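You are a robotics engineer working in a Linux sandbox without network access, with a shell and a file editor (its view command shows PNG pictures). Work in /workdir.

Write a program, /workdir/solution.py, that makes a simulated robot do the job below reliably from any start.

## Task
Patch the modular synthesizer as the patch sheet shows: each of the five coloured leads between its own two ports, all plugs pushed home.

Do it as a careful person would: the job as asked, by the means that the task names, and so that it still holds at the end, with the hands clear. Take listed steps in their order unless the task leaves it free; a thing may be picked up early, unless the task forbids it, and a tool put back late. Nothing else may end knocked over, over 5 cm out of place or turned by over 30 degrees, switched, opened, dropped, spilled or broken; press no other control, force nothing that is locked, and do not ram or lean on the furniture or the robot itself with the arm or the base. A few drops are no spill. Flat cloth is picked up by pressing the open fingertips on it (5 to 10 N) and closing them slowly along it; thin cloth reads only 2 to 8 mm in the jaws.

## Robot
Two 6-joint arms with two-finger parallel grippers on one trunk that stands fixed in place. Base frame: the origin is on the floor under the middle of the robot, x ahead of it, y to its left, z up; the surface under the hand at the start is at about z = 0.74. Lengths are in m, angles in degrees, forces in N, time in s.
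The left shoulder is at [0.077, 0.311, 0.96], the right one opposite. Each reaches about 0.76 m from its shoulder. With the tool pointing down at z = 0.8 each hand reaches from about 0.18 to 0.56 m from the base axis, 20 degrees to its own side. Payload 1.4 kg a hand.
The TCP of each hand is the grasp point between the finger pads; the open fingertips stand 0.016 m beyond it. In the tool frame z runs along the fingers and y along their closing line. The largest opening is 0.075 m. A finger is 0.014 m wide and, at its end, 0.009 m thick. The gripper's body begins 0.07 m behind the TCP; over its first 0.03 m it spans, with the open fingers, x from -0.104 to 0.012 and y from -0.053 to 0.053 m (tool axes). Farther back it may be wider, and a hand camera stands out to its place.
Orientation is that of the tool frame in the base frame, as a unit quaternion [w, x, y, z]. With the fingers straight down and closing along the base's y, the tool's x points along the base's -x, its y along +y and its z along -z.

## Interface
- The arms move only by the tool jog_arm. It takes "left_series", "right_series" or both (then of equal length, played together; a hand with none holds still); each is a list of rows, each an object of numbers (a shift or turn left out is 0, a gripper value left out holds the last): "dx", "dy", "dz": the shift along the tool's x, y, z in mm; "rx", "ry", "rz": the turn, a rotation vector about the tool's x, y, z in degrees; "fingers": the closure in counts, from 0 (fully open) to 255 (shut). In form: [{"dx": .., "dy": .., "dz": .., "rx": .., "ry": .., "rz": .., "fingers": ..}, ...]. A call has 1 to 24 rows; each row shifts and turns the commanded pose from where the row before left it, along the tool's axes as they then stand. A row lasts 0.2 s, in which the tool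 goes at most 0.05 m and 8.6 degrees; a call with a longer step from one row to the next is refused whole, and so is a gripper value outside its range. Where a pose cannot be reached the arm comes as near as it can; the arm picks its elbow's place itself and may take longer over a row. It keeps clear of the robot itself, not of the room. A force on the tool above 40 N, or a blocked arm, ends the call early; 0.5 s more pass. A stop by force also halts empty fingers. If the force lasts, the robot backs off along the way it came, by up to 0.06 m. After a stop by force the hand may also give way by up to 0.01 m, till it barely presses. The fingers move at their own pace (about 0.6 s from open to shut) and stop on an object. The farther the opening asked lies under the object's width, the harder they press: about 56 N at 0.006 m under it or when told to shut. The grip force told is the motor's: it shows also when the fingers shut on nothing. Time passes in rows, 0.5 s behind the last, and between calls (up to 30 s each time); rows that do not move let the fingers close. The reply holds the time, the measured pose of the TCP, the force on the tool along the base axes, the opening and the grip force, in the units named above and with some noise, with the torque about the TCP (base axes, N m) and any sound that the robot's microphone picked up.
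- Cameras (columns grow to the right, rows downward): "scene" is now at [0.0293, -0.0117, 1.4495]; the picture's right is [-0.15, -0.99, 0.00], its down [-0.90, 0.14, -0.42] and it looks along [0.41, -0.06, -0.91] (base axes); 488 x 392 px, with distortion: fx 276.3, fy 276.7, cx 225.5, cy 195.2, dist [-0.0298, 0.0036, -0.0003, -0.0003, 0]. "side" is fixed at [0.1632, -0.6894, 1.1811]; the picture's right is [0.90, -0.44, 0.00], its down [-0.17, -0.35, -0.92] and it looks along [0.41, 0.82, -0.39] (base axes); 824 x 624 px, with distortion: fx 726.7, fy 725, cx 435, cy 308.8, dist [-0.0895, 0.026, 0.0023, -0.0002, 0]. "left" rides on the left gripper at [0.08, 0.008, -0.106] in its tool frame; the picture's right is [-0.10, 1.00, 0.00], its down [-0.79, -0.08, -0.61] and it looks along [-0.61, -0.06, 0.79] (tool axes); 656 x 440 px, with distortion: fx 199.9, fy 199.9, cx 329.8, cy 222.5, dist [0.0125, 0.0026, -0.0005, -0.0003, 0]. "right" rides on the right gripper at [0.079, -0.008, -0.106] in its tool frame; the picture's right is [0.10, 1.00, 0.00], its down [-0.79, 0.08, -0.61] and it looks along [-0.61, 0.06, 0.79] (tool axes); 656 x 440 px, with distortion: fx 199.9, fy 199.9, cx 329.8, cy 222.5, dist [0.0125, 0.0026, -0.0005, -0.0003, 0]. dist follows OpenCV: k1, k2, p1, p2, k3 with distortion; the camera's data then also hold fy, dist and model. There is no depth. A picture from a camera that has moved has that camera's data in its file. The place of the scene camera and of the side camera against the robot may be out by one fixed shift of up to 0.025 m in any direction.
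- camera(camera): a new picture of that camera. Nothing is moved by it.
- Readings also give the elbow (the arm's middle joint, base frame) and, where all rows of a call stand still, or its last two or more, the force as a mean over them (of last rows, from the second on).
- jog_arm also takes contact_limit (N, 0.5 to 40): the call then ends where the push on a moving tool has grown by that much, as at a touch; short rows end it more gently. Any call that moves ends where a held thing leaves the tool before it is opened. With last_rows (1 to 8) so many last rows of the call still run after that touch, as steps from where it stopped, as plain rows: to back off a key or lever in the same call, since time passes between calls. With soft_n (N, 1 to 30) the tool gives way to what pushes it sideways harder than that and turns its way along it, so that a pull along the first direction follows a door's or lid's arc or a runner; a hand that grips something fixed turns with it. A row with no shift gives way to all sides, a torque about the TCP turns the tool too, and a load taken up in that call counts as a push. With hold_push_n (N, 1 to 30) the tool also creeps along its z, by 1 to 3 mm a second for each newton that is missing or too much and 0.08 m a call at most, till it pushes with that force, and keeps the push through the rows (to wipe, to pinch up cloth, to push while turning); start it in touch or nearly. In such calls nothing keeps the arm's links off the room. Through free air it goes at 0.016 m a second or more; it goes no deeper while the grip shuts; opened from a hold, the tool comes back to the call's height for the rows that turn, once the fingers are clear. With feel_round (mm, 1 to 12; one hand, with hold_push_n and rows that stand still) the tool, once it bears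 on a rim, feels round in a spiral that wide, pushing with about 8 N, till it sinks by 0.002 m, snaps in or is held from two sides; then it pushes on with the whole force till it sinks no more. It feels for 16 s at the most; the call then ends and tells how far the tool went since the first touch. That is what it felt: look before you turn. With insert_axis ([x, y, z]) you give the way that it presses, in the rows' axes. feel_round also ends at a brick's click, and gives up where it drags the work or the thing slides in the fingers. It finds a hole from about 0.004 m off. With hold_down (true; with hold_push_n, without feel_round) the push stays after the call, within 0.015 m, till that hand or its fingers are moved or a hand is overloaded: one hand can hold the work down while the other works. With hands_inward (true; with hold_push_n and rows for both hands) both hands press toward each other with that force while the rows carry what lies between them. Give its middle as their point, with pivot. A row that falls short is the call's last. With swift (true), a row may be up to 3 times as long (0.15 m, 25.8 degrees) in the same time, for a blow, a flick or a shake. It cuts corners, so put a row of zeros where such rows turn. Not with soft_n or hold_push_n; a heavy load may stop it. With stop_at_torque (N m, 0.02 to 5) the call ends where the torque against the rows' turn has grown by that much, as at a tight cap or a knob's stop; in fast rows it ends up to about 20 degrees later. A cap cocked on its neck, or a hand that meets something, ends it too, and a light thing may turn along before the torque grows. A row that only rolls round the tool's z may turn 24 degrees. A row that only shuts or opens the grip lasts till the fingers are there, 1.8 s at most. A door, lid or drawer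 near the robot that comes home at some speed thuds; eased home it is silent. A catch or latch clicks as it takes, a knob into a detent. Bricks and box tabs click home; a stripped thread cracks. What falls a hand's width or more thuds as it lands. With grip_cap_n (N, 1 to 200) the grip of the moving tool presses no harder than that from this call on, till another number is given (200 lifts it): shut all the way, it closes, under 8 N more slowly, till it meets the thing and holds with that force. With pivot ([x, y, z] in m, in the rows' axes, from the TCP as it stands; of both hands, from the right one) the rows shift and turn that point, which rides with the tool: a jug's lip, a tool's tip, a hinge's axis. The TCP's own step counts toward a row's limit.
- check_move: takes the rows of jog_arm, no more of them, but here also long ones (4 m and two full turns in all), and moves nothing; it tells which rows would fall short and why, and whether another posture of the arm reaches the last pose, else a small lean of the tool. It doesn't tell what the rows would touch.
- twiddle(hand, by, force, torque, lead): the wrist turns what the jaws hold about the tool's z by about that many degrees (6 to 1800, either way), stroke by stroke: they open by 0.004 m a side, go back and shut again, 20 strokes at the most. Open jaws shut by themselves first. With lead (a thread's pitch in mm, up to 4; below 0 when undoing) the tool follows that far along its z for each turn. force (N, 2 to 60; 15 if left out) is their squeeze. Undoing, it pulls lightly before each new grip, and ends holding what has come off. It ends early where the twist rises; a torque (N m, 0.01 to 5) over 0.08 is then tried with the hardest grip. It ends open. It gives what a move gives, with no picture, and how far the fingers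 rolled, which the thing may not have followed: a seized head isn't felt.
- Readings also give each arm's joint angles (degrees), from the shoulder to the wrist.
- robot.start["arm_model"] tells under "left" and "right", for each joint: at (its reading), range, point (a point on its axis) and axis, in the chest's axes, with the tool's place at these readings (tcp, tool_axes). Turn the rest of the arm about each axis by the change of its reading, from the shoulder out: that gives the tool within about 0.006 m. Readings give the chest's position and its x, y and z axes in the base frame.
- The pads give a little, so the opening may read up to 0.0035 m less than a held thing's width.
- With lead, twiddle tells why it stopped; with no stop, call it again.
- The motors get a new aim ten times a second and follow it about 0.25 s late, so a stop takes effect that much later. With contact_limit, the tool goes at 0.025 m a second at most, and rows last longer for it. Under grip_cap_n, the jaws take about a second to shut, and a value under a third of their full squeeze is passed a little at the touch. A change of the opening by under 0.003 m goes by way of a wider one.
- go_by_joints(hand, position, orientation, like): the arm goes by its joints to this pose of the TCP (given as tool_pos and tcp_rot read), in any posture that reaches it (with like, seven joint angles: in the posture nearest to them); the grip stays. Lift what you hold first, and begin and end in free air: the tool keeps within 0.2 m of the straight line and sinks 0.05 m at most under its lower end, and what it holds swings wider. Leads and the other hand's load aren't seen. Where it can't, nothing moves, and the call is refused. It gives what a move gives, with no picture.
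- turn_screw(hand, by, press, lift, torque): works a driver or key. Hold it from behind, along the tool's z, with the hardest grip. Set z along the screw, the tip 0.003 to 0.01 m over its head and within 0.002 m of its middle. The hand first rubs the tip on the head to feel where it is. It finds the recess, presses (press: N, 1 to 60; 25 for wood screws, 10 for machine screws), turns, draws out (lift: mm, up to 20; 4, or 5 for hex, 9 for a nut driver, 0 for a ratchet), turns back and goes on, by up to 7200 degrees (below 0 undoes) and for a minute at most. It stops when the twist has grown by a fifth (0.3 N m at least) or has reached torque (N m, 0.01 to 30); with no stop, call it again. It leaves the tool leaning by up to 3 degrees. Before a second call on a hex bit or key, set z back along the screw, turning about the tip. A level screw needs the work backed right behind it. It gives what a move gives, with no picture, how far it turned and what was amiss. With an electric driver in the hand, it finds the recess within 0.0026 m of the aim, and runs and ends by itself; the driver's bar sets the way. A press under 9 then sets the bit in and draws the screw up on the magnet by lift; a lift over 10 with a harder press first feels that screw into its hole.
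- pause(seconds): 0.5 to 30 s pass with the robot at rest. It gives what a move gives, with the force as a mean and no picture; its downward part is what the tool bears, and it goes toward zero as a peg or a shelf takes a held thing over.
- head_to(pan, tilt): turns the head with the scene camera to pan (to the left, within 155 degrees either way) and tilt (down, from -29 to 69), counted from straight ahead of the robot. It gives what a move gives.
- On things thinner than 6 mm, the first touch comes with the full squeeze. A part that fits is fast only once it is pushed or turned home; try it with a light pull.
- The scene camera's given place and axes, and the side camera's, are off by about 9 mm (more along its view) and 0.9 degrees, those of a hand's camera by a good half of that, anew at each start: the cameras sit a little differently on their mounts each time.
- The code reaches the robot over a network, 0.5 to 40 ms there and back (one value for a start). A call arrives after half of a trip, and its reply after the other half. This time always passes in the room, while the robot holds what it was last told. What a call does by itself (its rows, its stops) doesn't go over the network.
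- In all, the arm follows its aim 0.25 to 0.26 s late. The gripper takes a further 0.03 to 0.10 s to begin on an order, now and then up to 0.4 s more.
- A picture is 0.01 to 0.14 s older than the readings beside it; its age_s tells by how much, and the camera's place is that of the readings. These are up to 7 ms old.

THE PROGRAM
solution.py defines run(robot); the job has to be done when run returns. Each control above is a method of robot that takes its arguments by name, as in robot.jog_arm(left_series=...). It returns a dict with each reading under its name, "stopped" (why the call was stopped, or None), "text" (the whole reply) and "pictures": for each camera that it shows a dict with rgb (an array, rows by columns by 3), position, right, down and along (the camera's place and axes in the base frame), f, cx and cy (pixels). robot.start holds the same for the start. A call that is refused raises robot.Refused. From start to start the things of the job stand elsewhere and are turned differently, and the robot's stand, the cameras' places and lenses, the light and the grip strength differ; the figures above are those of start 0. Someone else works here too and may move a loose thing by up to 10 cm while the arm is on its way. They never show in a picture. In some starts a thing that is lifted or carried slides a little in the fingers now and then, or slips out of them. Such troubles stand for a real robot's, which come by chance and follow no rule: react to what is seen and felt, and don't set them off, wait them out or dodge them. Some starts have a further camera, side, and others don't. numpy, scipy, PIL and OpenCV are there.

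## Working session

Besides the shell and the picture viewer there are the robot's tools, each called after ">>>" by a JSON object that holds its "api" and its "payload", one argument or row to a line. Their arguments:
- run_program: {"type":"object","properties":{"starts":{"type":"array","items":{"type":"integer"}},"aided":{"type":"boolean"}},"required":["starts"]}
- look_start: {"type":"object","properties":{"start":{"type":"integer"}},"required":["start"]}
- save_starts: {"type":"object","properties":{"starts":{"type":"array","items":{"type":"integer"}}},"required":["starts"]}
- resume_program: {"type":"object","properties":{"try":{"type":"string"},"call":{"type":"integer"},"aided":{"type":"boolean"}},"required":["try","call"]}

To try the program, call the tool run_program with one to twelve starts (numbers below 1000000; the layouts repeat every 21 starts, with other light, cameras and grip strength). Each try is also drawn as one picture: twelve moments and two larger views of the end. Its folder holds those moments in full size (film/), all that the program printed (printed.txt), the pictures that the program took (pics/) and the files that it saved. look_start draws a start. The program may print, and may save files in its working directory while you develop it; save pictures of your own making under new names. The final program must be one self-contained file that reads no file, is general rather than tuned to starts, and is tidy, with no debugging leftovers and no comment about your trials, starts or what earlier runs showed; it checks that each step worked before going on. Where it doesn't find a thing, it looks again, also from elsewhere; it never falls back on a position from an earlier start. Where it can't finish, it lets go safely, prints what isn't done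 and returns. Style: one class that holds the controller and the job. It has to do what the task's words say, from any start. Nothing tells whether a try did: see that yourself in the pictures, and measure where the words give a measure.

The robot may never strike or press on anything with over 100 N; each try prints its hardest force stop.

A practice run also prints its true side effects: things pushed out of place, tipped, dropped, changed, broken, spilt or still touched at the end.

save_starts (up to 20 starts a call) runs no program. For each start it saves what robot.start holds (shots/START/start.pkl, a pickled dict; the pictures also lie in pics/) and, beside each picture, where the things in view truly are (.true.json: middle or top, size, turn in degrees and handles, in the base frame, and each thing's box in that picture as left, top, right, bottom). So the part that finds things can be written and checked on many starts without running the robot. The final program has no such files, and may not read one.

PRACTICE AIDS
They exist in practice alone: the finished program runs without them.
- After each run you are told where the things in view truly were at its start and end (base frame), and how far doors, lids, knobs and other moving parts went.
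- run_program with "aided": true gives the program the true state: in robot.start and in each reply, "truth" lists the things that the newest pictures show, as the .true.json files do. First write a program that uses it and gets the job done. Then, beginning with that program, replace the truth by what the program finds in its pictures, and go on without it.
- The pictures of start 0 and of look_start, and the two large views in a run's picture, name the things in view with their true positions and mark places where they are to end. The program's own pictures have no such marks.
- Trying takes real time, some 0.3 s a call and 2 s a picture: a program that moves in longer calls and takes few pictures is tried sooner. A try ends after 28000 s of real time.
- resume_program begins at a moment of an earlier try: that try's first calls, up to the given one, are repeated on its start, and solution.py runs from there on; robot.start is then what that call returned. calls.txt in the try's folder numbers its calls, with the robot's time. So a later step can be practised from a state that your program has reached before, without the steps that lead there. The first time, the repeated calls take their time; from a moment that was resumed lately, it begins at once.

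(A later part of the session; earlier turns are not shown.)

```bash
cd /workdir; cat src/g_fetch.py src/h_insert.py src/i_job.py
```

```text
    def find_lying(self, view, colour):
        """The plugs of a lead that this view shows lying flat on the table."""
        eye = view.pose[:3, 3]
        spots = grid(np.arange(0.16, 0.64, 0.0015), np.arange(-0.48, 0.48, 0.0015), TABLE_Z + PLUG_RADIUS).reshape(-1, 3)
        spots = spots[np.linalg.norm(spots - eye, axis=1) < 0.44]
        over_panel = spots + (eye - spots) * (PANEL_Z - spots[:, 2:]) / (eye[2] - spots[:, 2:])
        spots = spots[(self.off_synth(spots) > 0) & (self.off_synth(over_panel) > 0)]
        axes = np.array([heading(angle) for angle in range(0, 360, 10)])
        fits = [self.fit_plug([view], colour, plug_pose(middle, axis), [0.0005, 0.002, 0.002, 0.1, 0.01], lying=True)
                for score, middle, axis in self.seek_plugs(view, colour, spots, axes, lying=True) if score > 0.2]
        return [(plug, share) for plug, (share,) in fits if share > 0.42]

    def room_for_fingers(self, view, plug, yaw):
        """How much is in the way of fingers that come down beside a plug, and where each has most room."""
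        along, across = np.arange(-0.05, 0.08, 0.001), np.arange(-0.08, 0.0801, 0.001)
        points = carry(frame(plug[:3, 3], turn(Z, yaw)), grid(along, across, 0.0))
        light = np.log(sample(view.rgb, project(view, points)) / view.table + 0.1).astype(np.float32)

        def differs(light, least):
            shade = light.mean(axis=2)
            return (np.linalg.norm(light - shade[..., None], axis=2) > least) | (shade > 1.3 * least) | (shade < -5 * least)
        ground = cv2.medianBlur((128 + 50 * light).clip(0, 255).astype(np.uint8), 51) / 50 - 128 / 50
        taken = differs(light - ground, 0.1)[abs(along + 0.004) < 0.011]
        off_synth = self.off_synth(points)
        bulky = (differs(light, 0.25) & (off_synth > 0.025)).astype(np.uint8)
        bulky = cv2.morphologyEx(bulky, cv2.MORPH_OPEN, np.ones((19, 19)))
        cost, gaps = 0, []
        for side in (1, -1):
            choices = []
            for gap in np.arange(0.008, 0.0181, 0.001):
                beyond = side * across - gap
                finger = (abs(beyond - 0.004) < 0.0065) & (side * across > 0.0075)
                choices.append((taken[:, finger].mean() + 10 * abs(gap - 0.013)
                                + 3 * (off_synth[np.ix_(along < 0.025, abs(beyond - 0.01) < 0.01)] < 0).mean(), gap))
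            cost, gaps = cost + min(choices)[0], gaps + [min(choices)[1]]
        return cost + 2 * bulky[:, abs(across) < 0.065].mean(), gaps

    def ways_to_pick(self, view, plug):
        """The ways in which the hands can come down on a lying plug, as (cost, hand, turned round, pitch)."""
        for turned in (0, 180):
            yaw = bearing(turn(Z, turned) @ plug[:3, 2])
            if abs(yaw) < 100:
                cost = (self.room_for_fingers(view, plug, yaw)[0] + turned / 600
                        + 0.4 * sum(np.linalg.norm(plug[:3, 3] - spot) < 0.015 for spot in self.missed))
                for hand, pitch in product(HANDS, (20, 32, 8)):
                    if all(self.reaches(hand, [*plug[:2, 3], z, yaw, pitch]) for z in (TABLE_Z, 0.85)):
                        yield cost + abs(pitch - 20) / 50 - 0.3 * SIDE[hand] * plug[1, 3], hand, turned, pitch

    def choose_plug(self, colour):
        """Looks over the table until it finds a plug of this lead that is easy to get at."""
        choices = []
        for stance in OVERVIEWS:
            self.move(fingers=OPEN, **{hand: sided(hand, stance) for hand in HANDS})
            for hand in HANDS:
                view = self.watch_synth(hand) if stance == OVERVIEWS[0] else self.look(hand)
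                choices += [(cost + 2 * max(0.6 - share, 0), *way, plug) for plug, share in self.find_lying(view, colour)
                            for cost, *way in self.ways_to_pick(view, plug)]
            if any(choice[0] < 0.6 for choice in choices):
                break
        if not choices:
            raise Setback(f"no {colour} plug is to be seen within reach")
        return min(choices, key=lambda choice: choice[0])[1:]

    def pick_up(self, colour):
        """Takes one plug of a lead from the table, from above."""
        hand, turned, pitch, plug = self.choose_plug(colour)
        self.missed.append(plug[:3, 3])
        yaw = bearing(turn(Z, turned) @ plug[:3, 2])
        over = (plug[:3, 3] - 0.01 * heading(yaw))[:2]
        self.move(**{OTHER[hand]: sided(OTHER[hand], PARK)})
        self.move(fingers=AJAR, **{hand: [[*over, 0.92, yaw, pitch], [*over, 0.85, yaw, pitch]]})
        view = self.look(hand)
        plug, (share,) = self.refind_plug([view], colour, plug, 0.012, [0.0007, 0.002, 0.002, 0.1, 0.01], lying=True)
        if share < 0.38:
            raise Setback(f"the {colour} plug is no longer where it lay")
        yaw = bearing(turn(Z, turned) @ plug[:3, 2])
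        left, right = self.room_for_fingers(view, plug, yaw)[1]
        spot = plug[:3, 3] - 0.004 * heading(yaw) + (left - right) / 2 * heading(yaw + 90)
        self.move(pace=0.6, fingers=round(SHUT * (1 - (left + right) / 0.075)), **{hand: [*spot + 0.03 * Z, yaw, pitch]})
        self.settle(hand)
        self.move(pace=0.06, **{hand: [*spot + 0.002 * Z, yaw, pitch]})
        if self.pose(hand)[2, 3] > plug[2, 3] + 0.019:
            raise Setback(f"something lies under the fingers beside the {colour} plug")
        self.grasp(hand, plug)

    def hang_up(self, hand):
        """Lifts a held plug so that the lead's other plug dangles before the robot; tells about where."""
        arm, side = self.arms[hand], SIDE[hand]
        x, y, z, yaw, pitch = arm.stance
        if arm.held.slant < 0:
            route = [[x - 0.02, y, 1.0, yaw / 2, 50], [0.40, y, 1.17, -20 * side, 75], sided(hand, LIFT_LYING)]
            place = (0.372, 0.014 * side, 0.855)
        elif arm.held.slant > 85:
            route = [[x - 0.02, y, 1.0, yaw / 2, 35], [0.38, y, 1.14, -20 * side, 40], sided(hand, LIFT_REVERSED)]
            place = (0.385, 0.015 * side, 0.868)
        else:
            route = list(sided(hand, LIFT_UPRIGHT)[1:])
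            place = (0.368, 0.02 * side, 0.818)
        route = [[x, y, max(z, 0.9 if pitch > 45 else 0.82), yaw, pitch]] + [s for s in route[:-1] if s[2] > z] + route[-1:]
        self.move(pace=0.6, **{hand: route})
        return np.array(place)

    def take_hanging(self, hand, colour):
        """Grasps the dangling plug from the side, so that it stands upright in the leaning hand."""
        side, guess, views = SIDE[hand], self.hang_up(OTHER[hand]), []
        self.wait(3)
        for before, above, yaw, pitch in GLANCES * 3:
            self.move(fingers=WIDE, **{hand: [*guess - before * heading(yaw * side) + above * Z, yaw * side, pitch]})
            views.append(self.look(hand))
            views[-1].matches = self.seek_hanging(views[-1], colour, guess, 12 if len(views) < 4 else 42)
            plug, share = self.find_hanging(views[-2:], colour, guess) if len(views) > 1 else (None, 0)
            if share > 0.42 and self.catch(hand, colour, plug, min(0.003 + 0.0005 * len(views), 0.006)):
                return
        self.put_down(OTHER[hand])
        raise Setback(f"the dangling {colour} plug was not found at rest")

    def catch(self, hand, colour, plug, within):
        """Closes in on a dangling plug and grasps it if it hangs still; a kinked cable is bent straight first."""
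        arm, yaw, middle = self.arms[hand], -52 * SIDE[hand], plug[:3, 3]
        plug = plug_pose(middle, plug[:3, 2], heading(yaw))
        lean = np.degrees(np.arctan2(plug[:3, 2] @ heading(yaw), -plug[2, 2]))
        pitch = np.clip(self.slant_for(hand, colour) + (lean if abs(lean) > 10 else 0.6 * lean), 28, 70)
        back = self.around(middle - 0.06 * heading(yaw), yaw, pitch)
        self.move(pace=0.7, **{hand: [back, self.around(middle, yaw, pitch)]})
        near, (share,) = self.refind_plug([self.look(hand)], colour, plug, 0.008, [0.0015, 0.002, 0.002, 0.03, 0.01])
        if share > 0.3 and np.linalg.norm(near[:3, 3] - middle) < within:
            arm.stance = self.around(near[:3, 3], yaw, pitch)
            self.settle(hand)
            self.grasp(hand, near)
            if arm.held.slant > 54:
                return True
            self.move(pace=0.4, **{hand: self.around(carry(near, -0.025 * Z) - 0.022 * Z, yaw, arm.held.slant - 10)})
            self.release(hand, WIDE)
        self.move(**{hand: back})
        return False

    def around(self, middle, yaw, pitch):
        """The stance in which the fingers stand round a plug that has this middle."""
        return np.r_[middle - carry(tool_pose([0, 0, 0, yaw, pitch]), GRIP), yaw, pitch]

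    def slant_for(self, hand, colour):
        """The lean at which a hand is to hold its plug; a far port needs more of it."""
        hole = self.hole(PATCH[colour][HANDS.index(hand)])
        for slant in range(SLANT, SLANT + 10, 2):
            if self.reaches(hand, self.around(hole + 0.01 * Z, PANEL_YAW * SIDE[hand], slant - 2)):
                break
        return slant

    def spread(self):
        """Brings both hands down side by side, keeping the cable taut and so out of the fingers."""
        lower, upper = sorted(HANDS, key=lambda hand: self.arms[hand].stance[2])
        if self.arms[upper].stance[2] > 1.0:
            self.move(pace=0.6, **{upper: sided(upper, SPREAD_HOLDER), lower: sided(lower, SPREAD_TAKER)})
        self.move(pace=0.6, **{hand: sided(hand, INSPECT) for hand in HANDS})

    def let_dangle(self, hand):
        """Gives up a grip that won't do for plugging in, while the other hand keeps the lead."""
        if self.arms[hand].held.slant < 0:
            self.move(pace=0.6, **{hand: sided(hand, HAND_DOWN), OTHER[hand]: sided(OTHER[hand], LIFT_UPRIGHT)})
            self.release(hand, WIDE)
            self.move(**{hand: sided(hand, STAND_BACK)})
            self.wait(11)
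        else:
            self.spread()
            self.release(hand, WIDE)
            self.draw_back(hand)

    def put_down(self, hand):
        """Lays a dangling lead on the table, drawing it sideways so that it doesn't kink."""
        if not self.arms[OTHER[hand]].held:
            self.move(**{OTHER[hand]: sided(OTHER[hand], PARK)})
        self.move(pace=0.5, **{hand: sided(hand, PUT_DOWN)})
        self.release(hand)
        self.move(**{hand: self.arms[hand].stance + (-0.02, 0, 0.12, 0, 0)})

    def inspect(self, colour):
        """Measures how both plugs sit in the fingers, each seen from its own hand and from the other."""
        self.spread()
        views = {hand: self.watch_synth(hand) for hand in HANDS}
        for hand in HANDS:
            own, other = views[hand], views[OTHER[hand]]
            own.pose, own.clear[:] = self.pose(hand) @ self.mount(hand), 1
            self.hide_fingers(other, hand)
            self.measure_held(hand, colour, [own, other], 0.1)

    def measure_held(self, hand, colour, views, tilt):
        """Fits a held plug near its last place in the fingers, or farther off if that fits clearly better."""
        arm = self.arms[hand]
        guess = self.pose(hand) @ arm.held.pose
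        plug, shares = self.fit_plug(views, colour, guess, [0.001, 0.001, 0.001, 0.02, 0.2 * tilt])
        slid, better = self.refind_plug(views, colour, guess, 0.009, [0.03 * tilt + 0.0005, 0.002, 0.002, 0.05, tilt])
        if better.mean() > max(shares.mean() + 0.04, 0.28):
            plug, shares = slid, better
        if shares[0] > 0.2:
            arm.held = held_as(np.linalg.inv(self.pose(hand)) @ plug)

    def pin_tip(self, hand):
        return carry(self.pose(hand), self.arms[hand].held.tip)

    def upright(self, hand, point, yaw):
        """The stance in which the held plug stands upright with its tip at this point."""
        held = self.arms[hand].held
        stance = np.r_[np.zeros(3), yaw, held.slant]
        stance[:3] = point - carry(tool_pose(stance), held.tip)
        return stance

    def bear(self, hand, points, yaw, forces):
        """Leads the pin's tip through these points, bending the soft arm so that it exerts these forces."""
        arm = self.arms[hand]
        last, path = arm.joints, []
        for point, force in zip(*np.broadcast_arrays(np.atleast_2d(points), forces)):
            arm.stance = self.upright(hand, point, yaw)
            joints = self.motor_angles(hand, tool_pose(arm.stance))
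            pose, slopes = self.forward(hand, joints)
            torques = slopes.T @ np.r_[force, np.cross(pose[:3, :3] @ arm.held.tip, force)]
            lead = 0.9 * FRICTION_LAG * np.tanh((joints - last) / 0.001)
            path.append(self.forward(hand, joints + lead + torques / JOINT_STIFFNESS)[0])
            last = joints
        return self.play({hand: path})

    def press(self, hand, yaw, force):
        """Bears down on the pin where it is; tells whether the arm kept that force."""
        return self.bear(hand, self.pin_tip(hand), yaw, -force * Z)

    def set_down(self, hand, point, yaw):
        """Lifts the pin over to a point of the panel and lets it down lightly; tells where it landed."""
        self.bear(hand, [self.pin_tip(hand) + 0.003 * Z, point + 0.007 * Z, point + 0.005 * Z], yaw, np.zeros(3))
        self.settle(hand, 0.0008)
        self.bear(hand, point + np.outer([0.003, 0.001, 0.001, 0.001], Z), yaw, np.outer([0, 0, 1.5, 2.5], -Z))
        return self.pin_tip(hand)

    def find_hole(self, hand, hole, yaw):
        """Tries the pin wherever the hole is then likeliest to be, until it can be pushed in."""
        steps = np.arange(-0.009, 0.0091, 0.0005)
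        spots, drift = grid(steps, steps, 0.0), np.zeros(3)
        odds = (1 + ((spots / (0.003, 0.002, 1)) ** 2).sum(axis=2)) ** -2
        spots = carry(frame(hole, turn(Z, yaw)), spots)
        for _ in range(12):
            aim = spots.reshape(-1, 3)[blur(odds, 2.5).argmax()]
            landed = self.set_down(hand, aim - drift, yaw)
            self.press(hand, yaw, 8)
            if self.pin_tip(hand)[2] < PANEL_Z - 0.004:
                return True
            drift += (0.5, 0.5, 0) * (landed - aim)
            odds *= 1 - 0.9 * np.exp(-(np.linalg.norm((spots - landed)[..., :2], axis=2) / 0.0018) ** 4)
        self.press(hand, yaw, 0)
        return False

    def push_home(self, hand, yaw):
        """Presses harder step by step until the plug snaps in, then eases off."""
        for force in (11, 13, 15, 17, 19, 21):
            if "snap" in self.sounds or not self.press(hand, yaw, force):
                break
        self.press(hand, yaw, 4)
        self.press(hand, yaw, 0)
        return "snap" in self.sounds

    def pull_out(self, hand, port):
        """Draws a held plug straight up out of its port."""
        yaw = PANEL_YAW * SIDE[hand]
        for force in (3, 7, 11, 14, 17, 20, 23):
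            self.press(hand, yaw, -force)
            if self.pin_tip(hand)[2] > PANEL_Z:
                self.standing.pop(port, None)
                self.home.discard(port)
                return self.move(pace=0.5, **{hand: self.upright(hand, self.hole(port) + 0.07 * Z, yaw)})
        self.press(hand, yaw, 0)
        self.release(hand)
        raise Setback(f"the plug in {port} is stuck")

    def grasp_standing(self, hand, colour, port):
        """Shuts fingers that stand about a plug in its port."""
        yaw, middle = PANEL_YAW * SIDE[hand], np.r_[self.hole(port)[:2], self.standing[port]]
        self.move(pace=0.5, **{hand: self.around(middle, yaw, self.slant_for(hand, colour))})
        self.settle(hand, 0.001)
        self.grasp(hand, plug_pose(middle, -Z, heading(yaw)))

    def take_standing(self, hand, colour, port):
        """Goes to a plug that stands in its port and takes hold of it."""
        yaw, middle = PANEL_YAW * SIDE[hand], np.r_[self.hole(port)[:2], self.standing[port]]
        near = self.around(middle - 0.035 * heading(yaw), yaw, self.slant_for(hand, colour))
        self.make_way(OTHER[hand], port)
        self.move(fingers=AJAR, **{hand: near + (-0.03, 0, 0.07, 0, 0)})
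        self.watch_synth(hand)
        self.move(pace=0.6, **{hand: near + (0, 0, 0.005, 0, 0)})
        try:
            self.grasp_standing(hand, colour, port)
        except Setback:
            del self.standing[port]
            self.home.discard(port)
            raise

    def beside(self, hand, port):
        """Where a hand keeps its end of the lead while the other hand works at a port."""
        return self.upright(hand, self.hole(port) + (-0.02, 0.2 * SIDE[hand], 0.07), -50 * SIDE[hand])

    def make_way(self, hand, port):
        if self.arms[hand].held:
            self.move(pace=0.6, **{hand: self.beside(hand, port)})

    def plug_in(self, hand, colour, port):
        """Brings a held plug over its port, looking on the way down, and feels it into the hole."""
        yaw, other = PANEL_YAW * SIDE[hand], OTHER[hand]
        for height in (0.07, 0.03, 0.03, 0.03):
            hole = self.hole(port)
            route = {hand: self.upright(hand, hole + height * Z, yaw)}
            if self.arms[other].held:
                route[other] = self.beside(other, port)
            self.move(pace=0.6, **route)
            self.measure_held(hand, colour, [self.watch_synth(hand)], 0.01)
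            if not self.arms[hand].held.fits or np.linalg.norm(self.hole(port) - hole) > 0.01:
                raise Setback(f"the {colour} plug or the panel has shifted")
            self.sounds.clear()
            if height < 0.05 and self.find_hole(hand, self.hole(port), yaw):
                return self.seat(hand, colour, port)
        self.arms[hand].held.fits = False
        raise Setback(f"the {colour} plug did not find {port}")

    def seat(self, hand, colour, port):
        """Pushes a plug home; one that sticks is let right itself in its port and is taken anew."""
        for attempt in range(3):
            self.standing[port] = self.pin_tip(hand)[2] + PIN_TIP
            if attempt:
                self.release(hand, LOOSE)
                self.grasp_standing(hand, colour, port)
            if self.push_home(hand, PANEL_YAW * SIDE[hand]):
                self.standing[port] = PANEL_Z + RIM
                self.home.add(port)
                self.release(hand)
                return self.draw_back(hand)
        self.pull_out(hand, port)
        self.arms[hand].held.fits = False
        raise Setback(f"the {colour} plug did not go home in {port}")

    def draw_back(self, hand):
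        """Takes the open fingers away from a standing plug, level at first."""
        stance = self.arms[hand].stance
        away = np.r_[-heading(stance[3]), 0, 0]
        self.move(pace=0.6, **{hand: [stance + 0.05 * away + (0, 0, 0.005, 0, 0), stance + 0.12 * away + (0, 0, 0.04, 0, 0)]})

    def advance(self, colour):
        """Does the next thing that a lead needs, as things stand."""
        ports, holders = dict(zip(HANDS, PATCH[colour])), self.holders()
        plugged = [hand for hand in HANDS if ports[hand] in self.standing]
        loose = [hand for hand in plugged if ports[hand] not in self.home]
        poor = [hand for hand in holders if not self.arms[hand].held.fits]
        if loose:
            if loose[0] not in holders:
                self.take_standing(loose[0], colour, ports[loose[0]])
            self.sounds.clear()
            self.seat(loose[0], colour, ports[loose[0]])
        elif plugged and (poor or not holders):
            self.take_standing(plugged[0], colour, ports[plugged[0]])
            self.pull_out(plugged[0], ports[plugged[0]])
        elif not holders:
            self.pick_up(colour)
        elif len(holders) + len(plugged) == 1:
            self.take_hanging(OTHER[holders[0]], colour)
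        elif poor:
            self.let_dangle(min(poor, key=lambda hand: self.arms[hand].held.slant))
        else:
            if not plugged:
                self.inspect(colour)
            if all(self.arms[hand].held.fits for hand in holders):
                self.plug_in(holders[0], colour, ports[holders[0]])

    def stand_clear(self, colour):
        """After a setback, takes the hands off the table and the panel."""
        for (hand, arm), port in zip(self.arms.items(), PATCH[colour]):
            arm.stance = stance_of(self.pose(hand))
            if not arm.held:
                self.release(hand)
                if arm.stance[4] > 45:
                    self.draw_back(hand)
            elif port in self.standing:
                continue
            self.move(pace=0.5, **{hand: [*arm.stance[:2], max(arm.stance[2], 0.89), *arm.stance[3:]]})
            self.go_by_joints(hand, arm.command)

    def patch(self, colour):
        troubled = False
        for _ in range(20):
            if self.home.issuperset(PATCH[colour]):
                break
            try:
                if troubled:
                    self.stand_clear(colour)
                self.advance(colour)
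                troubled = False
            except Setback as setback:
                print(f"Trying again: {setback}.")
                troubled = True
```

```bash
cd /workdir; cat tools/devhead.py e12.py e13.py lg.sh lw.sh mk.sh tools/rep.py tools/off.py
```

```text
import pickle
np.set_printoptions(precision=4,suppress=True,linewidth=200)
LOG=open('log.txt','w')
def log(*a): print(*a,file=LOG,flush=True)
class Spy:
    def __init__(s,robot): s.r=robot; s.start=robot.start; s.Refused=robot.Refused; s.calls=0; s.time=0; s.most=2; s.cut=130
    def __getattr__(s,n):
        f=getattr(s.r,n)
        def g(**k):
            r=f(**k); s.calls+=1; s.last=r; s.time=r.get('time',s.time)
            if r.get('stopped'):
                log('  STOP',s.calls,r['stopped'][:150]); s.stops=s.__dict__.get('stops',0)+1
                if s.stops>=s.most: raise SystemError('stops')
            if n!='camera':
              for l in r['text'].split('\n'):
                if l and not l.startswith(('time','left_','right_','chest','head ','stops so','truth','stopped in')) and 'joints allow' not in l: log('  >',s.calls,l[:s.cut])
            return r
        return g
class Dev(Patcher):
    aim=np.zeros(3); n=0; tag=''; truth=None; synth_true=None
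    def picture(s,cam):
        v=Patcher.picture(s,cam); r=s.robot.last; P=dict(r['pictures'][cam]); s.truth=P['truth']=r.get('truth')
        for t in s.truth or []:
            if t['name']=='modular synthesizer': s.synth_true=frame([*t['centre'][:2],PANEL_Z],turn(Z,t['yaw']+90))
        s.name=f"{s.n:03d}_{cam}_{s.tag or s.robot.calls}"; s.n+=1; P['synth_true']=s.synth_true; P['call']=s.robot.calls; s.P=P
        cv2.imwrite(s.name+'.png',P['rgb'][...,::-1]); s.dump(); return v
    def dump(s):
        P={k:v for k,v in s.P.items() if k!='rgb'}; P['ctl']=s.ctl(); pickle.dump(P,open(s.name+'.pkl','wb'))
    def ctl(s): return {k:v for k,v in s.__dict__.items() if k not in('robot','texture','P','truth')}
    def place_view(s,h,v,*a):
        T0=np.linalg.inv(s.synth)@s.pose(h); v=Patcher.place_view(s,h,v,*a); t=twist_between(T0,np.linalg.inv(s.synth)@s.pose(h))
        log('  look',s.name,len(v.marks.points) if v.marks else None,round(float(getattr(v,'surprise',-1)),1),(t[:3]*1000).round(1)); s.dump(); return v
    def plugs(s,col):
        M=s.synth@np.linalg.inv(s.synth_true) if s.synth_true is not None else np.eye(4); out=[]
        for t in s.truth:
            if t['name']==col+' plug':
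                a=np.radians(t['tilt']); out.append((carry(M,t['centre']),M[:3,:3]@(heading(t['yaw']+90)*np.sin(a)-Z*np.cos(a))))
        return out
    def snap(s,cam,tag):
        s.tag=tag
        try: v=s.look(cam) if cam in HANDS else s.picture(cam)
        except s.robot.Refused: v=None
        s.tag=''; return v
    def settle(s,h,*a):
        e=lambda: ((s.pose(h)[:3,3]-s.arms[h].stance[:3])*1000).round(1); a0=e(); c=s.robot.calls; Patcher.settle(s,h,*a); log('  settle',h,a0,'->',e(),s.robot.calls-c)
    def err(s,col,P,ref=None):
        pl=s.plugs(col) if s.truth else []
        if not pl or P is None: return '-'
        c,a=min(pl,key=lambda p:np.linalg.norm(p[0]-P[:3,3])); f=heading(bearing(P[:3,0] if abs(P[2,2])>.6 else P[:3,2]))
        return f"{((P[:3,3]-c)*1000@np.c_[f,np.cross(Z,f),Z]).round(1)} tilt {np.degrees(np.arccos(np.clip(-P[2,2],-1,1))):.0f}/{np.degrees(np.arccos(np.clip(-a[2],-1,1))):.0f}"
    def find_lying(s,v,col):
        r=Patcher.find_lying(s,v,col); log('lying',s.name,[(s.err(col,p),round(float(q),2)) for p,q in r]); return r
    def choose_plug(s,col):
        r=Patcher.choose_plug(s,col); log('chosen',r[:3],(r[3][:2,3]*1000).round(),round(bearing(r[3][:3,2]))); return r
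    def advance(s,col):
        s.mark('advance '+col)
        try: Patcher.advance(s,col)
        except Setback as e:
            log('SETBACK',s.robot.calls,e); s.snap('side','setback'); s.snap('scene','setback'); s.setbacks=s.__dict__.get('setbacks',0)+1
            if s.setbacks>=s.most_setbacks: raise SystemError('setbacks')
            raise
    most_setbacks=3
    def refind_plug(s,views,col,guess,*a,**k):
        P,q=Patcher.refind_plug(s,views,col,guess,*a,**k); log('refind',s.name,q.round(2),'moved',round(1000*np.linalg.norm(P[:3,3]-guess[:3,3]),1),'err',s.err(col,P)); return P,q
    def find_hanging(s,views,col,guess):
        P,q=Patcher.find_hanging(s,views,col,guess); log('hanging',s.name,round(float(q),2),None if P is None else ((P[:3,3]-guess)*1000).round(),'err',s.err(col,P)); return P,q
    def grasp(s,h,P):
        Patcher.grasp(s,h,P); a=s.arms[h]; log('grasp',h,a.width,(a.held.pose[:3,3]*1000).round(1),round(a.held.slant,1))
    def measure_held(s,h,*a):
        Patcher.measure_held(s,h,*a); a=s.arms[h]; log('held',h,(a.held.pose[:3,3]*1000).round(1),round(a.held.slant,1))
    def press(s,h,yaw,F):
        r=Patcher.press(s,h,yaw,F); log('  press',F,((s.pin_tip(h)-s.aim)*1000@turn(Z,yaw)).round(1)); return r
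    def find_hole(s,h,hole,yaw):
        s.aim=hole; s.pecks=0; r=Patcher.find_hole(s,h,hole,yaw); log('hole',h,r,s.pecks); return r
    def set_down(s,h,p,yaw):
        r=Patcher.set_down(s,h,p,yaw); s.pecks+=1; log('  peck',((p-s.aim)*1000@turn(Z,yaw))[:2].round(1),((r-s.aim)*1000@turn(Z,yaw)).round(1)); return r
    def plug_in(s,h,col,port):
        Patcher.plug_in(s,h,col,port); log('plugged',col,h)
    def mark(s,tag): log('==',tag,s.robot.calls,s.robot.time); pickle.dump(s.ctl(),open(f'ctl_{s.robot.calls}.pkl','wb'))
def resume(robot,path):
    s=Dev.__new__(Dev); s.__dict__.update(pickle.load(open('/workdir/runs/'+path,'rb'))); s.robot=Spy(robot); s.texture=draw_panel(); s.n=100
    s.robot.calls=int(path.split('_')[-1][:-4]); return s
def run(robot):
    import traceback
    try:
        s=Dev(Spy(robot)); s.robot.most=4; s.prepare(); s.snap('scene','all')
        for col in PATCH:
            s.patch(col); s.snap('side','done'+col); s.snap('scene','done'+col)
            if not s.home.issuperset(PATCH[col]): break
        s.mark('end')
        for k,st in enumerate(((0.36,0.10,0.93,-10,45),(0.40,0.12,0.99,-10,20),(0.38,0.10,0.88,-20,65))):
            s.move(fingers=OPEN,**{h:sided(h,st) for h in HANDS})
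            for h in HANDS: s.snap(h,f'end{k}')
        s.move(**{h:sided(h,PARK) for h in HANDS})
    except Exception: log(traceback.format_exc()[-600:])
    print(len(s.home),s.robot.time)
def bodymap(s):
    out=[]; h='left'; arm=s.arms[h]
    for y,z,yaw,pitch in product((-.06,0,.06,.14),(.83,.92),(-10,-30,-55,-80),(15,40,55,70,85)):
        keep=arm.command; rows=[]; xs=np.arange(.44,.2,-.0105)
        for x in xs: rows.append(s.next_row(h,twist_between(arm.command,tool_pose([x,y,z,yaw,pitch])),None))
        arm.command=keep
        try: t=s.robot.r.check_move(left_series=rows)['text']
        except Exception as e: t='ERR '+str(e)
        out.append((y,z,yaw,pitch,xs,t))
    pickle.dump(out,open('body.pkl','wb'))
class T(Dev):
    most_setbacks=3
    def play(s,paths,*a,**k):
        s.dev={h:(np.linalg.norm(p[-1][:3,3]-s.arms[h].read[:3,3])) for h,p in paths.items()}
        return Dev.play(s,paths,*a,**k)
    def press(s,h,yaw,F):
        r=Patcher.press(s,h,yaw,F); log('  press',F,((s.pin_tip(h)-s.aim)*1000@turn(Z,yaw)).round(1),round(s.dev[h]*1000),'' if r else 'BLOCKED'); return r
    def plug_in(s,hand,col,port):
        if hand=='left':
            for h,k in (('left',5+7),('right',4+7),('left',4),('right',7),('left',1+7),('right',6+7),('left',3+7),('right',1),('left',3),('right',3+7)):
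                p=PORT_NAMES[k]
                if not s.reaches(h,s.upright(h,s.hole(p),PANEL_YAW*SIDE[h])): continue
                s.test=True; log('port',h,k); Dev.plug_in(s,h,col,p)
            s.test=False
        Dev.plug_in(s,hand,col,port)
    def seat(s,h,col,port):
        yaw=PANEL_YAW*SIDE[h]
        if s.test: return s.pull_out(h,port)
        for F in range(11,25,1):
            if not s.press(h,yaw,F): break
        s.press(h,yaw,4); s.press(h,yaw,0); s.standing[port]=PANEL_Z+RIM; s.home.add(port); s.release(h); s.draw_back(h)
def run(robot):
    import traceback
    try:
        s=T(Spy(robot)); s.robot.most=6; s.prepare()
        if abs(s.synth[1,3]-.048)<.006: s.move(left=[.4,.06,.9,-40,40]); bodymap(s); s.move(left=PARK)
        s.patch('white')
    except Exception: log(traceback.format_exc()[-300:])
    print(len(s.home),s.robot.time)
for d in /workdir/runs/$1*; do echo "# $(basename $d)"; grep -v "${2:-look\|settle\|press\|==}" $d/log.txt | sed 's/, array([^)]*)//g; s/ t [0-9.]*//; s/out of reach, approached as far as the arm can://; s/np.float64//g; s/\[ /[/g' | cut -c1-${4:-120} | tr '\n' '|' | tr -s ' ' | cut -c1-${3:-1800}; echo; tail -1 $d/printed.txt | cut -c1-200; done
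# sh lw.sh RUN_startN fromPattern [maxchars] [grep-out]
sed -n "/$2/,\$p" /workdir/runs/$1/log.txt | grep -v "${4:-look\|settle\|press}" | sed 's/np.float64//g; s/\[ */[/g; s/== advance [a-z]* /==/; s/\.\([] ]\)/\1/g; s/_left_/L/; s/_right_/R/; s/ tilt / t/g;s/ moved / m/; s/ err / /' | cut -c1-110 | tr '\n' '|' | tr -s ' ' | cut -c1-${3:-2500}; echo
cd /workdir; cat src/[a-y]_*.py tools/devhead.py $1 > solution.py; python -m py_compile solution.py
def rep(p,*pairs):
    p='/workdir/'+p; s=open(p).read()
    for a,b in pairs:
        assert s.count(a)==1,(p,a,s.count(a)); s=s.replace(a,b)
    open(p,'w').write(s)
def between(p,a,b,new):
    p='/workdir/'+p; s=open(p).read(); i=s.index(a); j=s.index(b,i+1) if b else len(s); open(p,'w').write(s[:i]+new+s[j:])
import sys,glob,pickle,json,time,numpy as np,cv2
sys.path.insert(0,'/workdir/tools')
from mont import mont
np.set_printoptions(precision=4,suppress=True,linewidth=200)
exec(''.join(open(f).read() for f in sorted(glob.glob('/workdir/src/[a-y]_*.py'))))
TEX=draw_panel()
def loadv(name):
    P=pickle.load(open(name+'.pkl','rb')); P['rgb']=cv2.imread(name+'.png')[...,::-1].copy(); v=make_view(P); v.P=P; return v
def bare():
    s=Patcher.__new__(Patcher); s.texture=TEX; return s
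def show(rgb,g=0.7): return np.ascontiguousarray((255*rgb.clip(0,1)**g).astype(np.uint8)[...,::-1])
def fmt(t): return f"{(t[:3]*1000).round(1)} {np.degrees(t[3:]).round(2)}"
class Rb: pass
def fresh(start):
    r=Rb(); r.start=pickle.load(open(f'/workdir/shots/{start}/start.pkl','rb')); return Patcher(r)
def runviews(d,*pats):
    """views of a run (lazily) with poses from the stored controller state"""
    for f in sorted(glob.glob(d+'/[0-9]*.pkl')):
        if pats and not any(p in f.split('/')[-1] for p in pats): continue
        v=loadv(f[:-4]); v.name=f.split('/')[-1][:-4]; v.cam=v.name.split('_')[1]; s=bare(); s.__dict__.update(v.P['ctl']); [a.__dict__.setdefault('sag',0) for a in s.arms.values()]; v.s=s; v.run=d.split('start')[-1]
        if v.cam in HANDS: v.pose=s.pose(v.cam)@s.mount(v.cam); v.marks=None; v.table=s.table.get(v.cam)
        yield v
def truth(v,col):
    st=v.P['synth_true']; M=v.s.synth@np.linalg.inv(st) if st is not None else np.eye(4)
    return [(carry(M,t['centre']),M[:3,:3]@heading(t['yaw']+90),t['tilt']) for t in v.P['truth'] or [] if t['name']==col+' plug']
def crop(v,plug,agree=None,edges=None,r=36,z=4):
    px,n=outline(v,plug[:3,3],plug[:3,2]); c=np.round(project(v,plug[:3,3])).astype(int)
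    im=cv2.copyMakeBorder(show(v.rgb),200,200,200,200,0)[c[1]+200-r-12:c[1]+200+r+12,c[0]+200-r:c[0]+200+r]
    if im.shape[:2]!=(2*r+24,2*r): return np.zeros(((2*r+24)*z,2*r*z,3),np.uint8)
    im=cv2.resize(im,None,fx=z,fy=z,interpolation=cv2.INTER_CUBIC)
    for k,p in enumerate(px):
        q=((p-c+(r,r+12)+.5)*z-.5).round().astype(int); cv2.circle(im,tuple(map(int,q)),1,(0,255,0) if agree is None or agree[k]>.25 else (255,0,255),-1)
    return im[::-1,::-1].copy()
```

```bash
cd /workdir; for d in runs/035_*; do echo "# $d"; grep "hole\|peck\|press\|port\|STOP\|held" $d/log.txt | grep -v "press 8\|press -\|press 0\|press 4" | sed 's/\[ */[/g; s/  */ /g; s/peck/p/; s/held left/hL/; s/held right/hR/' | tr '\n' '|' | cut -c1-3300; echo; done
```

```text
# runs/035_start43
hL [2.7 0.1 10.8] 59.4|hR [1.2 0.4 14. ] 60.4|port left 12|hL [2.9 -0. 10.4] 59.4|hL [2.8 -0. 10.3] 59.4| p [0. 0.] [-1.6 0.9 -0.5]| p [1.8 -0.4] [1.5 -0.7 0.4]| p [0. -0.6] [-0.5 -2. -0.1]| p [1.5 1.7] [0. -0.2 0.5]| p [3. 2.8] [2.4 2.5 0. ]| p [-2.2 0.3] [-3.3 1.6 -0.9]|hole left True 6|port right 11|hR [1.2 0.1 14.1] 60.4|hR [1.8 0.1 14.3] 60.4| p [0. 0.] [-1.9 -0.3 -2.3]|hole right True 1|port left 4|hL [3. -0.1 9.9] 59.4|hL [3.1 -0.1 9.9] 59.4| p [-0. 0.] [-1.5 -0.3 0. ]| p [1.7 0.1] [1.3 -1.3 -0.4]| p [1.1 1.8] [1.3 -0.1 -0.3]| p [-0.3 2.9] [0.4 2.2 -0.2]| p [-2.8 2. ] [-3.5 2.2 -0.8]| p [3.7 0.9] [4. 0.8 -0.7]| p [-2. -0.7] [-1.8 -1.1 -0.4]| p [-1.1 1.3] [-2.2 -1.2 -0.7]| p [-0.5 2.9] [-2.2 3.3 -0.5]| p [0.6 1.5] [-0.5 0.9 -0.6]| p [4.6 -1.4] [3.3 -1.4 -0.5]| p [-3.3 -0.2] [-3.4 -2.4 -0.8]|hole left False 12|hL [3.3 0.1 10. ] 59.4| p [-0. 0.] [-1.9 -1.1 -1. ]| p [1.5 0.6] [0.5 -0.5 -1.1]| p [1. 1.8] [-0.7 0.5 -0.9]| p [3.8 1.6] [2.8 1.9 -0.6]| p [3.7 -0.1] [4.2 -0.5 -1. ]| p [-2.6 1.4] [-3. 0.3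 -0.4]| p [1.9 -0.3] [2.1 -0.9 -0.3]| p [0.1 2.7] [-0.6 1.6 -0.7]| p [0.4 -1.6] [-0.7 -1.7 -0.9]| p [-4.2 -0. ] [-4.9 -0.8 -0.8]| p [1.8 3.1] [0.4 3.2 -0.3]| p [2.5 -2.7] [1.9 -4.2 -0.7]|hole left False 12|hL [3.3 0.1 10. ] 59.4| p [-0. 0.] [-1.3 1.2 -0.4]| p [1.2 -1.1] [0.9 -1.9 -0.4]| p [1.5 0.6] [1.6 -0.4 -0.5]| p [-1.3 0. ] [-3.1 -1.1 -0.6]| p [1.5 1.8] [1. 0.9 -0.2]| p [-0.2 -0.1] [-0.1 -2. -0.5]| p [3.8 1.9] [3.3 -0.6 -1. ]| p [-1.1 2. ] [-1.8 1.4 -0.7]| p [3.6 3.3] [1.8 2.3 -0.8]| p [-3.3 2.1] [-5.4 0.5 -2.7]|hole left True 10|port right 7|hR [0.6 0.2 14.1] 60.4|hR [0.7 0.3 14.7] 60.4| p [0. 0.] [-1. 1.2 -0.9]|hole right True 1|port left 8|hL [3.2 0.1 10. ] 59.4|hL [3.1 0.1 10.3] 59.4| p [0. 0.] [-0.3 -1.8 -0.7]| p [0.2 1.4] [-0. 1.1 -0.8]| p [2.2 0.6] [1.9 0.3 -1.2]| p [-1.8 0.4] [-1.4 -0.8 -0.5]| p [-3.1 1.8] [-2.3 0.8 -1.2]| p [2.1 -0.6] [2.7 -0.9 -0.9]| p [-4.6 -0.4] [-5.2 -1.1 -1.8]| p [2.5 2.7] [3.6 2. -0.6]| p [-0.5 3.2] [-0.7 2.2 -1.1]| p [1.3 -1.7] [1.8 -2.4 -0.9]| p [-3.3 -1.2] [-3.1 -2. -1.2]| p [-4.3 2.8] [-4.1 0.2 -2.2]|hole left True 12| STOP 455 stopped in row 1 (left hand): the arm was blocked; the commanded pose is now the measured one|port right 13|hR [0.8 0.1 14.5] 60.4|hR [1. 0.1 14.7] 60.4| p [0. 0.] [-1.2 -1. -2.3]|hole right True 1|port left 10|hL [3. -0.2 9.8] 59.4|hL [3.2 -0.2 9.5] 59.4| p [0. 0.] [-1.6 1. 0.1]| p [1.8 -0.5] [0.1 -1.2 0.3]| p [2.7 0.6] [1. 0.8 0.2]| p [4.5 -0.5] [3.3 -1.2 0.1]| p [-1.1 -0.7] [-2.3 -0.7 -0.3]|hole left True 5|port right 1|hR [0.1 0.2 14.8] 60.4|hR [0.3 0.3 15.3] 60.4| p [0. 0.] [0.1 -0.1 -1.6]|hole right True 1|port left 3|hL [3.6 -0.2 9.3] 59.4|hL [3.7 -0.1 9.1] 59.4| p [0. 0.] [-4.3 0.4 -2. ]|hole left True 1|port right 10|hR [0.2 0.1 15.3] 60.4|hR [0.2 0.1 15.8] 60.4| p [0. 0.] [0.3 -0.2 0. ]|hole right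 True 1| STOP 549 stopped in row 1 (right hand): the arm was blocked; the commanded pose is now the measured one|hL [3.7 -0.2 9.1] 59.4|hL [3.8 -0.1 9.1] 59.4| p [0. 0.] [0.5 2. -0.3]| p [-0.3 -1.5] [2.3 0. 0.2]| p [-2.4 -1.8] [-1.3 -0.3 0.3]| p [-0.8 -2.4] [1. -1.1 0.1]| p [-4.5 -0.8] [-4. 1.1 -2.1]|hole left True 5| press 11 [-5.4 0.7 -11.8] 91 | press 12 [-5.6 0.2 -13.1] 99 | press 13 [-6.1 -1. -17.4] 106 | press 14 [-6.2 -0.3 -18.1] 112 | press 15 [-6.6 -0.5 -18.7] 118 | pres

# runs/035_start54
hL [0.5 -0.1 15.2] 62.2|hR [2.9 0.3 13.7] 60.9|port left 12|hL [0.5 -0. 14.9] 62.2|hL [0.7 -0.1 14.9] 62.2| p [0. 0.] [-1.1 -1.1 -1. ]|hole left True 1|port right 11|hR [3.3 0.1 13.5] 61.0|hR [3.4 0.1 13.3] 60.9| p [0. 0.] [-1.2 0.6 -0.8]| p [1.6 -0.3] [0.4 1.4 -0.4]| p [1.9 -2. ] [0.6 -1.4 -0.3]| p [3.6 -0.8] [1.8 -2.2 -0.2]| p [4. 0.8] [1.7 0.2 -0.5]| p [-0.6 -0.6] [-4.5 0.1 -2. ]|hole right True 6|port left 4|hL [0.5 0.1 14.7] 62.2|hL [0.7 0. 14.4] 62.2| p [0. 0.] [-2. 0.9 -1.8]|hole left True 1|port right 7|hR [3.2 0.3 13.3] 60.9|hR [3.3 0.2 13. ] 61.0| p [0. 0.] [-1.1 -0.9 0.3]| p [1.6 0.9] [-0.5 1. 0.4]| p [2.8 0.2] [0.5 -0.4 0.6]| p [4.3 0.4] [2.6 -0.4 0.5]| p [-1.3 1.1] [-2.7 0.1 0.3]| p [3.6 2.8] [1.8 1.8 0.7]| p [2.7 -1.6] [0.6 -0.3 0.2]| p [2.4 -3.2] [0. -3.9 0.5]| p [-0.4 2.7] [-3.5 2.8 -0.3]| p [7.1 0.1] [-1.7 0.2 -3.5]|hole right True 10|port left 8|hL [2.3 -0. 14.6] 62.2|hL [3. -0.1 14.7] 62.2| p [0. 0.] [-4. -0.2 -3.3]|hole left True 1|port right 13|hR [3.4 0.3 12.8] 61.0|hR [3.5 0.3 12.9] 60.9| p [0. 0.] [-3.4 -0.5 -1.7]|hole right True 1|port left 10|hL [1.4 -0.9 13.7] 62.2|hL [1.6 -1.1 13.8] 62.2| p [-0. 0.] [-2.2 -0.5 -0.9]|hole left True 1|port right 1|hR [3.4 0.3 13.1] 60.9|hR [3.1 0.4 13.1] 60.9| p [0. 0.] [-2.2 -0.7 -1. ]|hole right True 1|port left 3|hL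 [1.7 -0.8 13.6] 62.2|hL [1.8 -0.9 13.5] 62.2| p [-0. 0.] [-2.4 0.2 -2.6]|hole left True 1| STOP 263 stopped in row 1 (left hand): the arm was blocked; the commanded pose is now the measured one| STOP 264 stopped in row 2 (left hand): the arm was blocked; the commanded pose is now the measured one|port right 10|hR [3.9 0.4 13.3] 60.9|hR [4.1 0.2 12.8] 60.9| p [0. 0.] [-2.2 -1. -2.6]|hole right True 1|hL [2. -0.8 13.2] 62.2|hL [2.1 -0.9 13.1] 62.2| p [0. 0.] [-0.5 1.1 0. ]|hole left True 1| press 11 [-3.8 -0.1 -13. ] 103 | press 12 [-4.5 -0.9 -17.8] 108 | press 13 [-4.3 -1.6 -18.4] 117 | press 14 [-5.1 -3.5 -19.7] 124 | press 15 [-5.5 -1.9 -20.3] 130 | STOP 294 stopped in row 1 (left hand): the arm was blocked; the commanded pose is now the measured one| press 16 [-1.7 0.5 -13.2] 137 BLOCKED|hR [4.3 0.3 12.8] 60.9|hR [3.7 0.3 12.4] 61.0| p [0. 0.] [-3.9 -0.1 -1.6]| p [2. 0.] [-2.6 0. -2.4]|hole right True 2| press 11 [-4.6 -2.9 -11.9] 73 | press 12 [-5.1 -3.3 -15.3] 80 | press 13 [-5.3 -3.4 -17.5] 82 | press 14 [-5.4 -3.4 -17.4] 87 | press 15 [-6.1 -3.1 -18.1] 93 | STOP 319 stopped in row 1 (right hand): the arm was blocked; the commanded pose is now the measured one| press 16 [-2.6 -2.3 -14.8] 99 BLOCKED|

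# runs/035_start56
hL [0.7 -0.2 12. ] 61.4|hR [1.1 0.4 15.5] 59.7|port left 12|hL [0.9 0. 11.9] 61.4|hL [1. -0.1 11.7] 61.4| p [0. 0.] [-1. 1.6 -0.5]| p [1. -1.3] [-0.1 -1.7 -0.2]| p [2.3 -0.2] [1.6 -0.2 0.1]| p [-1.3 -0.6] [-2.5 0.2 -2.3]|hole left True 4|port right 11|hR [1.7 0.4 15.3] 59.6|hR [2.3 0.3 15. ] 59.6| p [0. 0.] [-3.3 -0.5 -2.1]| p [1.7 0.3] [-1.3 -0.7 -2.7]|hole right True 2|port left 4|hL [1.6 0.2 12. ] 61.4|hL [1.8 0.3 11.8] 61.3| p [0. 0.] [-2.1 0.4 -2.7]|hole left True 1|port right 7|hR [1.6 0.5 14.7] 59.6|hR [1.6 0.3 14.8] 59.7| p [0. 0.] [-2.6 1.4 -1.1]|hole right True 1|port left 8|hL [1.7 0.4 11.9] 61.3|hL [1.7 0.5 11.4] 61.3| p [0. 0.] [-2.5 0. -2. ]|hole left True 1|port right 13|hR [2.3 0.3 14.6] 59.6|hR [2.4 0.3 14.3] 59.6| p [0. 0.] [-4. 1. -2.1]| p [2. -0.5] [-2.1 -0.2 -3.3]|hole right True 2|port left 10|hL [1.7 0.5 11.7] 61.3|hL [1.6 0.5 11.5] 61.3| p [0. 0.] [-2.4 -0.2 -1.4]|hole left True 1|port right 1|hR [3.3 0.1 14.3] 59.6|hR [2.6 0.3 14. ] 59.6| p [0. 0.] [-2.7 0.1 -2.5]|hole right True 1|port left 3|hL [1.8 0.5 11.5] 61.3|hL [1.7 0.6 11.2] 61.2| p [0. 0.] [-2.6 -0.7 -1.9]|hole left True 1|port right 10|hR [2.8 0.3 13.8] 59.6|hR [2.9 0.2 13.6] 59.6| p [0. 0.] [-3.6 -1.1 -1.5]|hole right True 1|hL [1.3 0.4 11.2] 61.3|hL [1.8 0.5 11.4] 61.2| p [0. 0.] [-2.1 -2. -1.7]|hole left True 1| press 11 [-3.9 -3.4 -10.8] 102 | press 12 [-3.8 -2.5 -12.6] 111 | press 13 [-3.4 -1.2 -13.1] 116 | press 14 [-4.5 -0.9 -14.8] 125 | press 15 [-4.5 -1.1 -15.6] 132 | STOP 241 stopped in row 1 (left hand): the arm was blocked; the commanded pose is now the measured one| press 16 [-1.7 -0.3 -12.9] 142 BLOCKED|hR [2.9 0.2 13.6] 59.6|hR [2.9 0.2 13.6] 59.6| p [0. 0.] [-3.4 -0.6 -3.4]|hole right True 1| press 11 [-5.4 -4.3 -13.8] 76 | press 12 [-5.2 -4. -18.1] 82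 | press 13 [-5.1 -4.2 -18.8] 86 | press 14 [-5. -4.3 -19.1] 90 | press 15 [-5.9 -3.9 -19.8] 96 | press 16 [-5.7 -3.8 -20.6] 103 | press 17 [-5.7 -3.8 -20.9] 109 | press 18 [-5.6 -3.6 -21.2] 115 | press 19 [-5.3 -3.2 -21.6] 122 | STOP 265 stopped in row 1 (right hand): the arm was blocked; the commanded pose is now the measured one| press 20 [-0.8 -2.4 -16.6] 129 BLOCKED|

# runs/035_start63
hL [5.1 -0.1 14.1] 60.6|hR [2.4 0.2 15. ] 59.3|port left 12|hL [5.4 0. 14.4] 60.6|hL [5.6 0. 14.3] 60.6| p [0. 0.] [-2.4 -0.1 -2.2]|hole left True 1|port right 11|hR [2.7 0.3 14.7] 59.3|hR [3.1 0.3 14.5] 59.3| p [0. 0.] [-1.9 -1.1 -1.2]| p [1.4 0.5] [-1.6 1.8 -2.5]|hole right True 2|port left 4|hL [8. 0.3 15.5] 60.6|hL [8.3 0.1 15.1] 60.6| p [-0. 0.] [-0.7 0.6 -0.7]|hole left True 1|port right 7|hR [3.3 0.5 14.8] 59.2|hR [3. 0.5 14.1] 59.3| p [0. 0.] [-2.2 -0.9 -0.7]|hole right True 1|port left 8|hL [9.7 -0.6 15.5] 60.9|hL [9.8 -0.5 14.8] 60.9| p [0. 0.] [-1.9 0.3 -0.7]| p [2. -0.2] [-0.3 0.2 -0.7]| p [3.6 -0.2] [-0.1 0.8 -2.4]|hole left True 3|port right 13|hR [3.7 0.7 14.1] 59.3|hR [3.4 0.5 13.5] 59.3| p [0. 0.] [-2.8 -0.3 -1.8]|hole right True 1|port left 10|hL [9.9 -0.5 13.9] 60.9|hL [9.4 -0.5 13.4] 60.9| p [-0. 0.] [-1.5 -0.1 0.3]| p [1.8 0.1] [-0.3 0.8 -1. ]|hole left True 2|port right 1|hR [3.9 0.2 13.6] 59.3|hR [3.9 0.4 13.3] 59.3| p [0. 0.] [-2.4 -1.5 -2.9]|hole right True 1|port left 3|hL [9.5 -0.4 13.2] 60.9|hL [9.7 -0.4 13. ] 60.9| p [-0. 0.] [-1.2 0.5 -1.6]|hole left True 1|port right 10|hR [4.3 0.4 12.9] 59.3|hR [4.9 0.1 13.3] 59.3| p [0. 0.] [-3.3 0.4 -2.2]|hole right True 1|hL [9.9 -0.5 12.8] 60.9|hL [9.9 -0.4 12.6] 60.9| p [0. 0.] [-2. 0.5 -0.6]|hole left True 1| press 11 [-2.8 -1.1 -11.1] 91 | press 12 [-3.3 -1.3 -12.9] 99 | press 13 [-3. -0.2 -13.1] 104 | press 14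 [-3.5 0.9 -17.6] 112 | press 15 [-4. 1.1 -18.6] 120 | press 16 [-4.5 0.9 -19.4] 127 | press 17 [-4.7 0.6 -19.8] 135 | press 18 [-5. 0.7 -20.4] 142 | STOP 237 stopped in row 1 (left hand): the arm was blocked; the commanded pose is now the measured one| press 19 [-0.6 0.8 -12.8] 151 BLOCKED|hR [5.4 0.3 13.2] 59.3|hR [5.1 0.4 12.5] 59.3| p [0. 0.] [-2.4 -0.6 -3. ]|hole right True 1| press 11 [-4.6 -0.7 -14.1] 85 | press 12 [-4.3 0.2 -14.7] 84 | press 13 [-4.4 1.9 -18.9] 91 | press 14 [-4.7 2.4 -19.8] 99 | press 15 [-5.4 3.2 -20.9] 105 | press 16 [-5.2 3.6 -21.3] 112 | press 17 [-5.5 3.9 -21.9] 119 | press 18 [-5.7 4.2 -22.3] 126 | press 19 [-5.7 4.5 -22.7] 133 | press 20 [-5.8 5. -23. ] 139 | press 21 [-6. 5.1 -23.3] 146 | press 22 [-6. 5.6 -23.8] 153 | press 23 [-6.1 5.9 -24.5] 160 | STOP 266 stopped in row 1 (right hand): the arm was blocked; the commanded pose is now the measured one| press 24 [-2.1 1.6 -15.2] 167 BLOCKED|

# runs/035_start65
hL [1.6 0.1 13. ] 61.3|hR [2.2 0.4 14.8] 59.3|port left 12|hL [1.4 -0. 13.3] 61.3|hL [1.2 -0.2 13.7] 61.3| p [0. 0.] [-2.9 -0.9 -3.1]|hole left True 1|port right 11|hR [3. 0.3 14.6] 59.4|hR [3.4 0.2 14. ] 59.4| p [0. 0.] [-1.3 0.4 -1.2]|hole right True 1|port left 4|hL [0.9 -0. 13.9] 61.3|hL [0.8 -0.1 14.2] 61.3| p [0. 0.] [-0.9 -0.2 -1. ]|hole left True 1|port right 7|hR [3. 0.3 13.8] 59.4|hR [3.1 0.3 13.8] 59.4| p [0. 0.] [-1.4 -0.2 -2.8]|hole right True 1|port left 8|hL [1. -0.1 14.2] 61.3|hL [1. -0.1 14.4] 61.3| p [0. 0.] [-2.6 0.6 -1.8]|hole left True 1|port right 13|hR [3.5 0.2 14. ] 59.4|hR [3.6 0.2 13.7] 59.4| p [0. 0.] [-1.1 0.1 -1.3]|hole right True 1|port left 10|hL [1. -0.1 14.3] 61.3|hL [1.1 -0.1 14.6] 61.3| p [0. 0.] [-1.7 1.5 -2.7]|hole left True 1|port right 1|hR [3.1 0.3 13.5] 59.4|hR [3.9 0.2 13.3] 59.4| p [0. 0.]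 [-2.4 1. -3.8]|hole right True 1|port left 3|hL [1.2 -0.1 14.4] 61.3|hL [1.1 -0.1 14.5] 61.3| p [0. 0.] [-2.3 1. -2.2]|hole left True 1|port right 10|hR [4.1 0.3 12.9] 59.4|hR [4. 0.3 12.8] 59.4| p [0. 0.] [-2.6 -0.1 -1.4]|hole right True 1|hL [1.4 -0.1 14.4] 61.3|hL [1.4 -0.1 14.5] 61.3| p [0. 0.] [-2.2 0.7 -2.7]|hole left True 1| STOP 189 stopped in row 1 (left hand): the arm was blocked; the commanded pose is now the measured one| press 11 [-1.6 0.3 -8.9] 101 BLOCKED|hR [4.3 0.2 12.6] 59.4|hR [4.4 0.2 12.2] 59.4| p [0. 0.] [-2.7 0.6 -2.2]|hole right True 1| press 11 [-5.2 -2.2 -11. ] 79 | press 12 [-5.2 -2. -12.8] 83 | press 13 [-5.4 -2.5 -16.6] 86 | press 14 [-5. -0.8 -17.4] 93 | press 15 [-5.7 -1.5 -17.8] 97 | press 16 [-6. -2. -18.5] 104 | press 17 [-6.3 -1.7 -18.9] 110 | press 18 [-6.5 -1.1 -19.2] 116 | press 19 [-5.9 0.6 -19.5] 123 | press 20 [-6.1 0.5 -19.7] 129 | press 21 [-6.1 0.7 -20.1] 136 | press 22 [-6.7 -0.1 -20.8] 142 | STOP 215 stopped in row 1 (right hand): the arm was blocked; the commanded pose is now the measured one| press 23 [-2. -0.6 -12.9] 148 BLOCKED|
```

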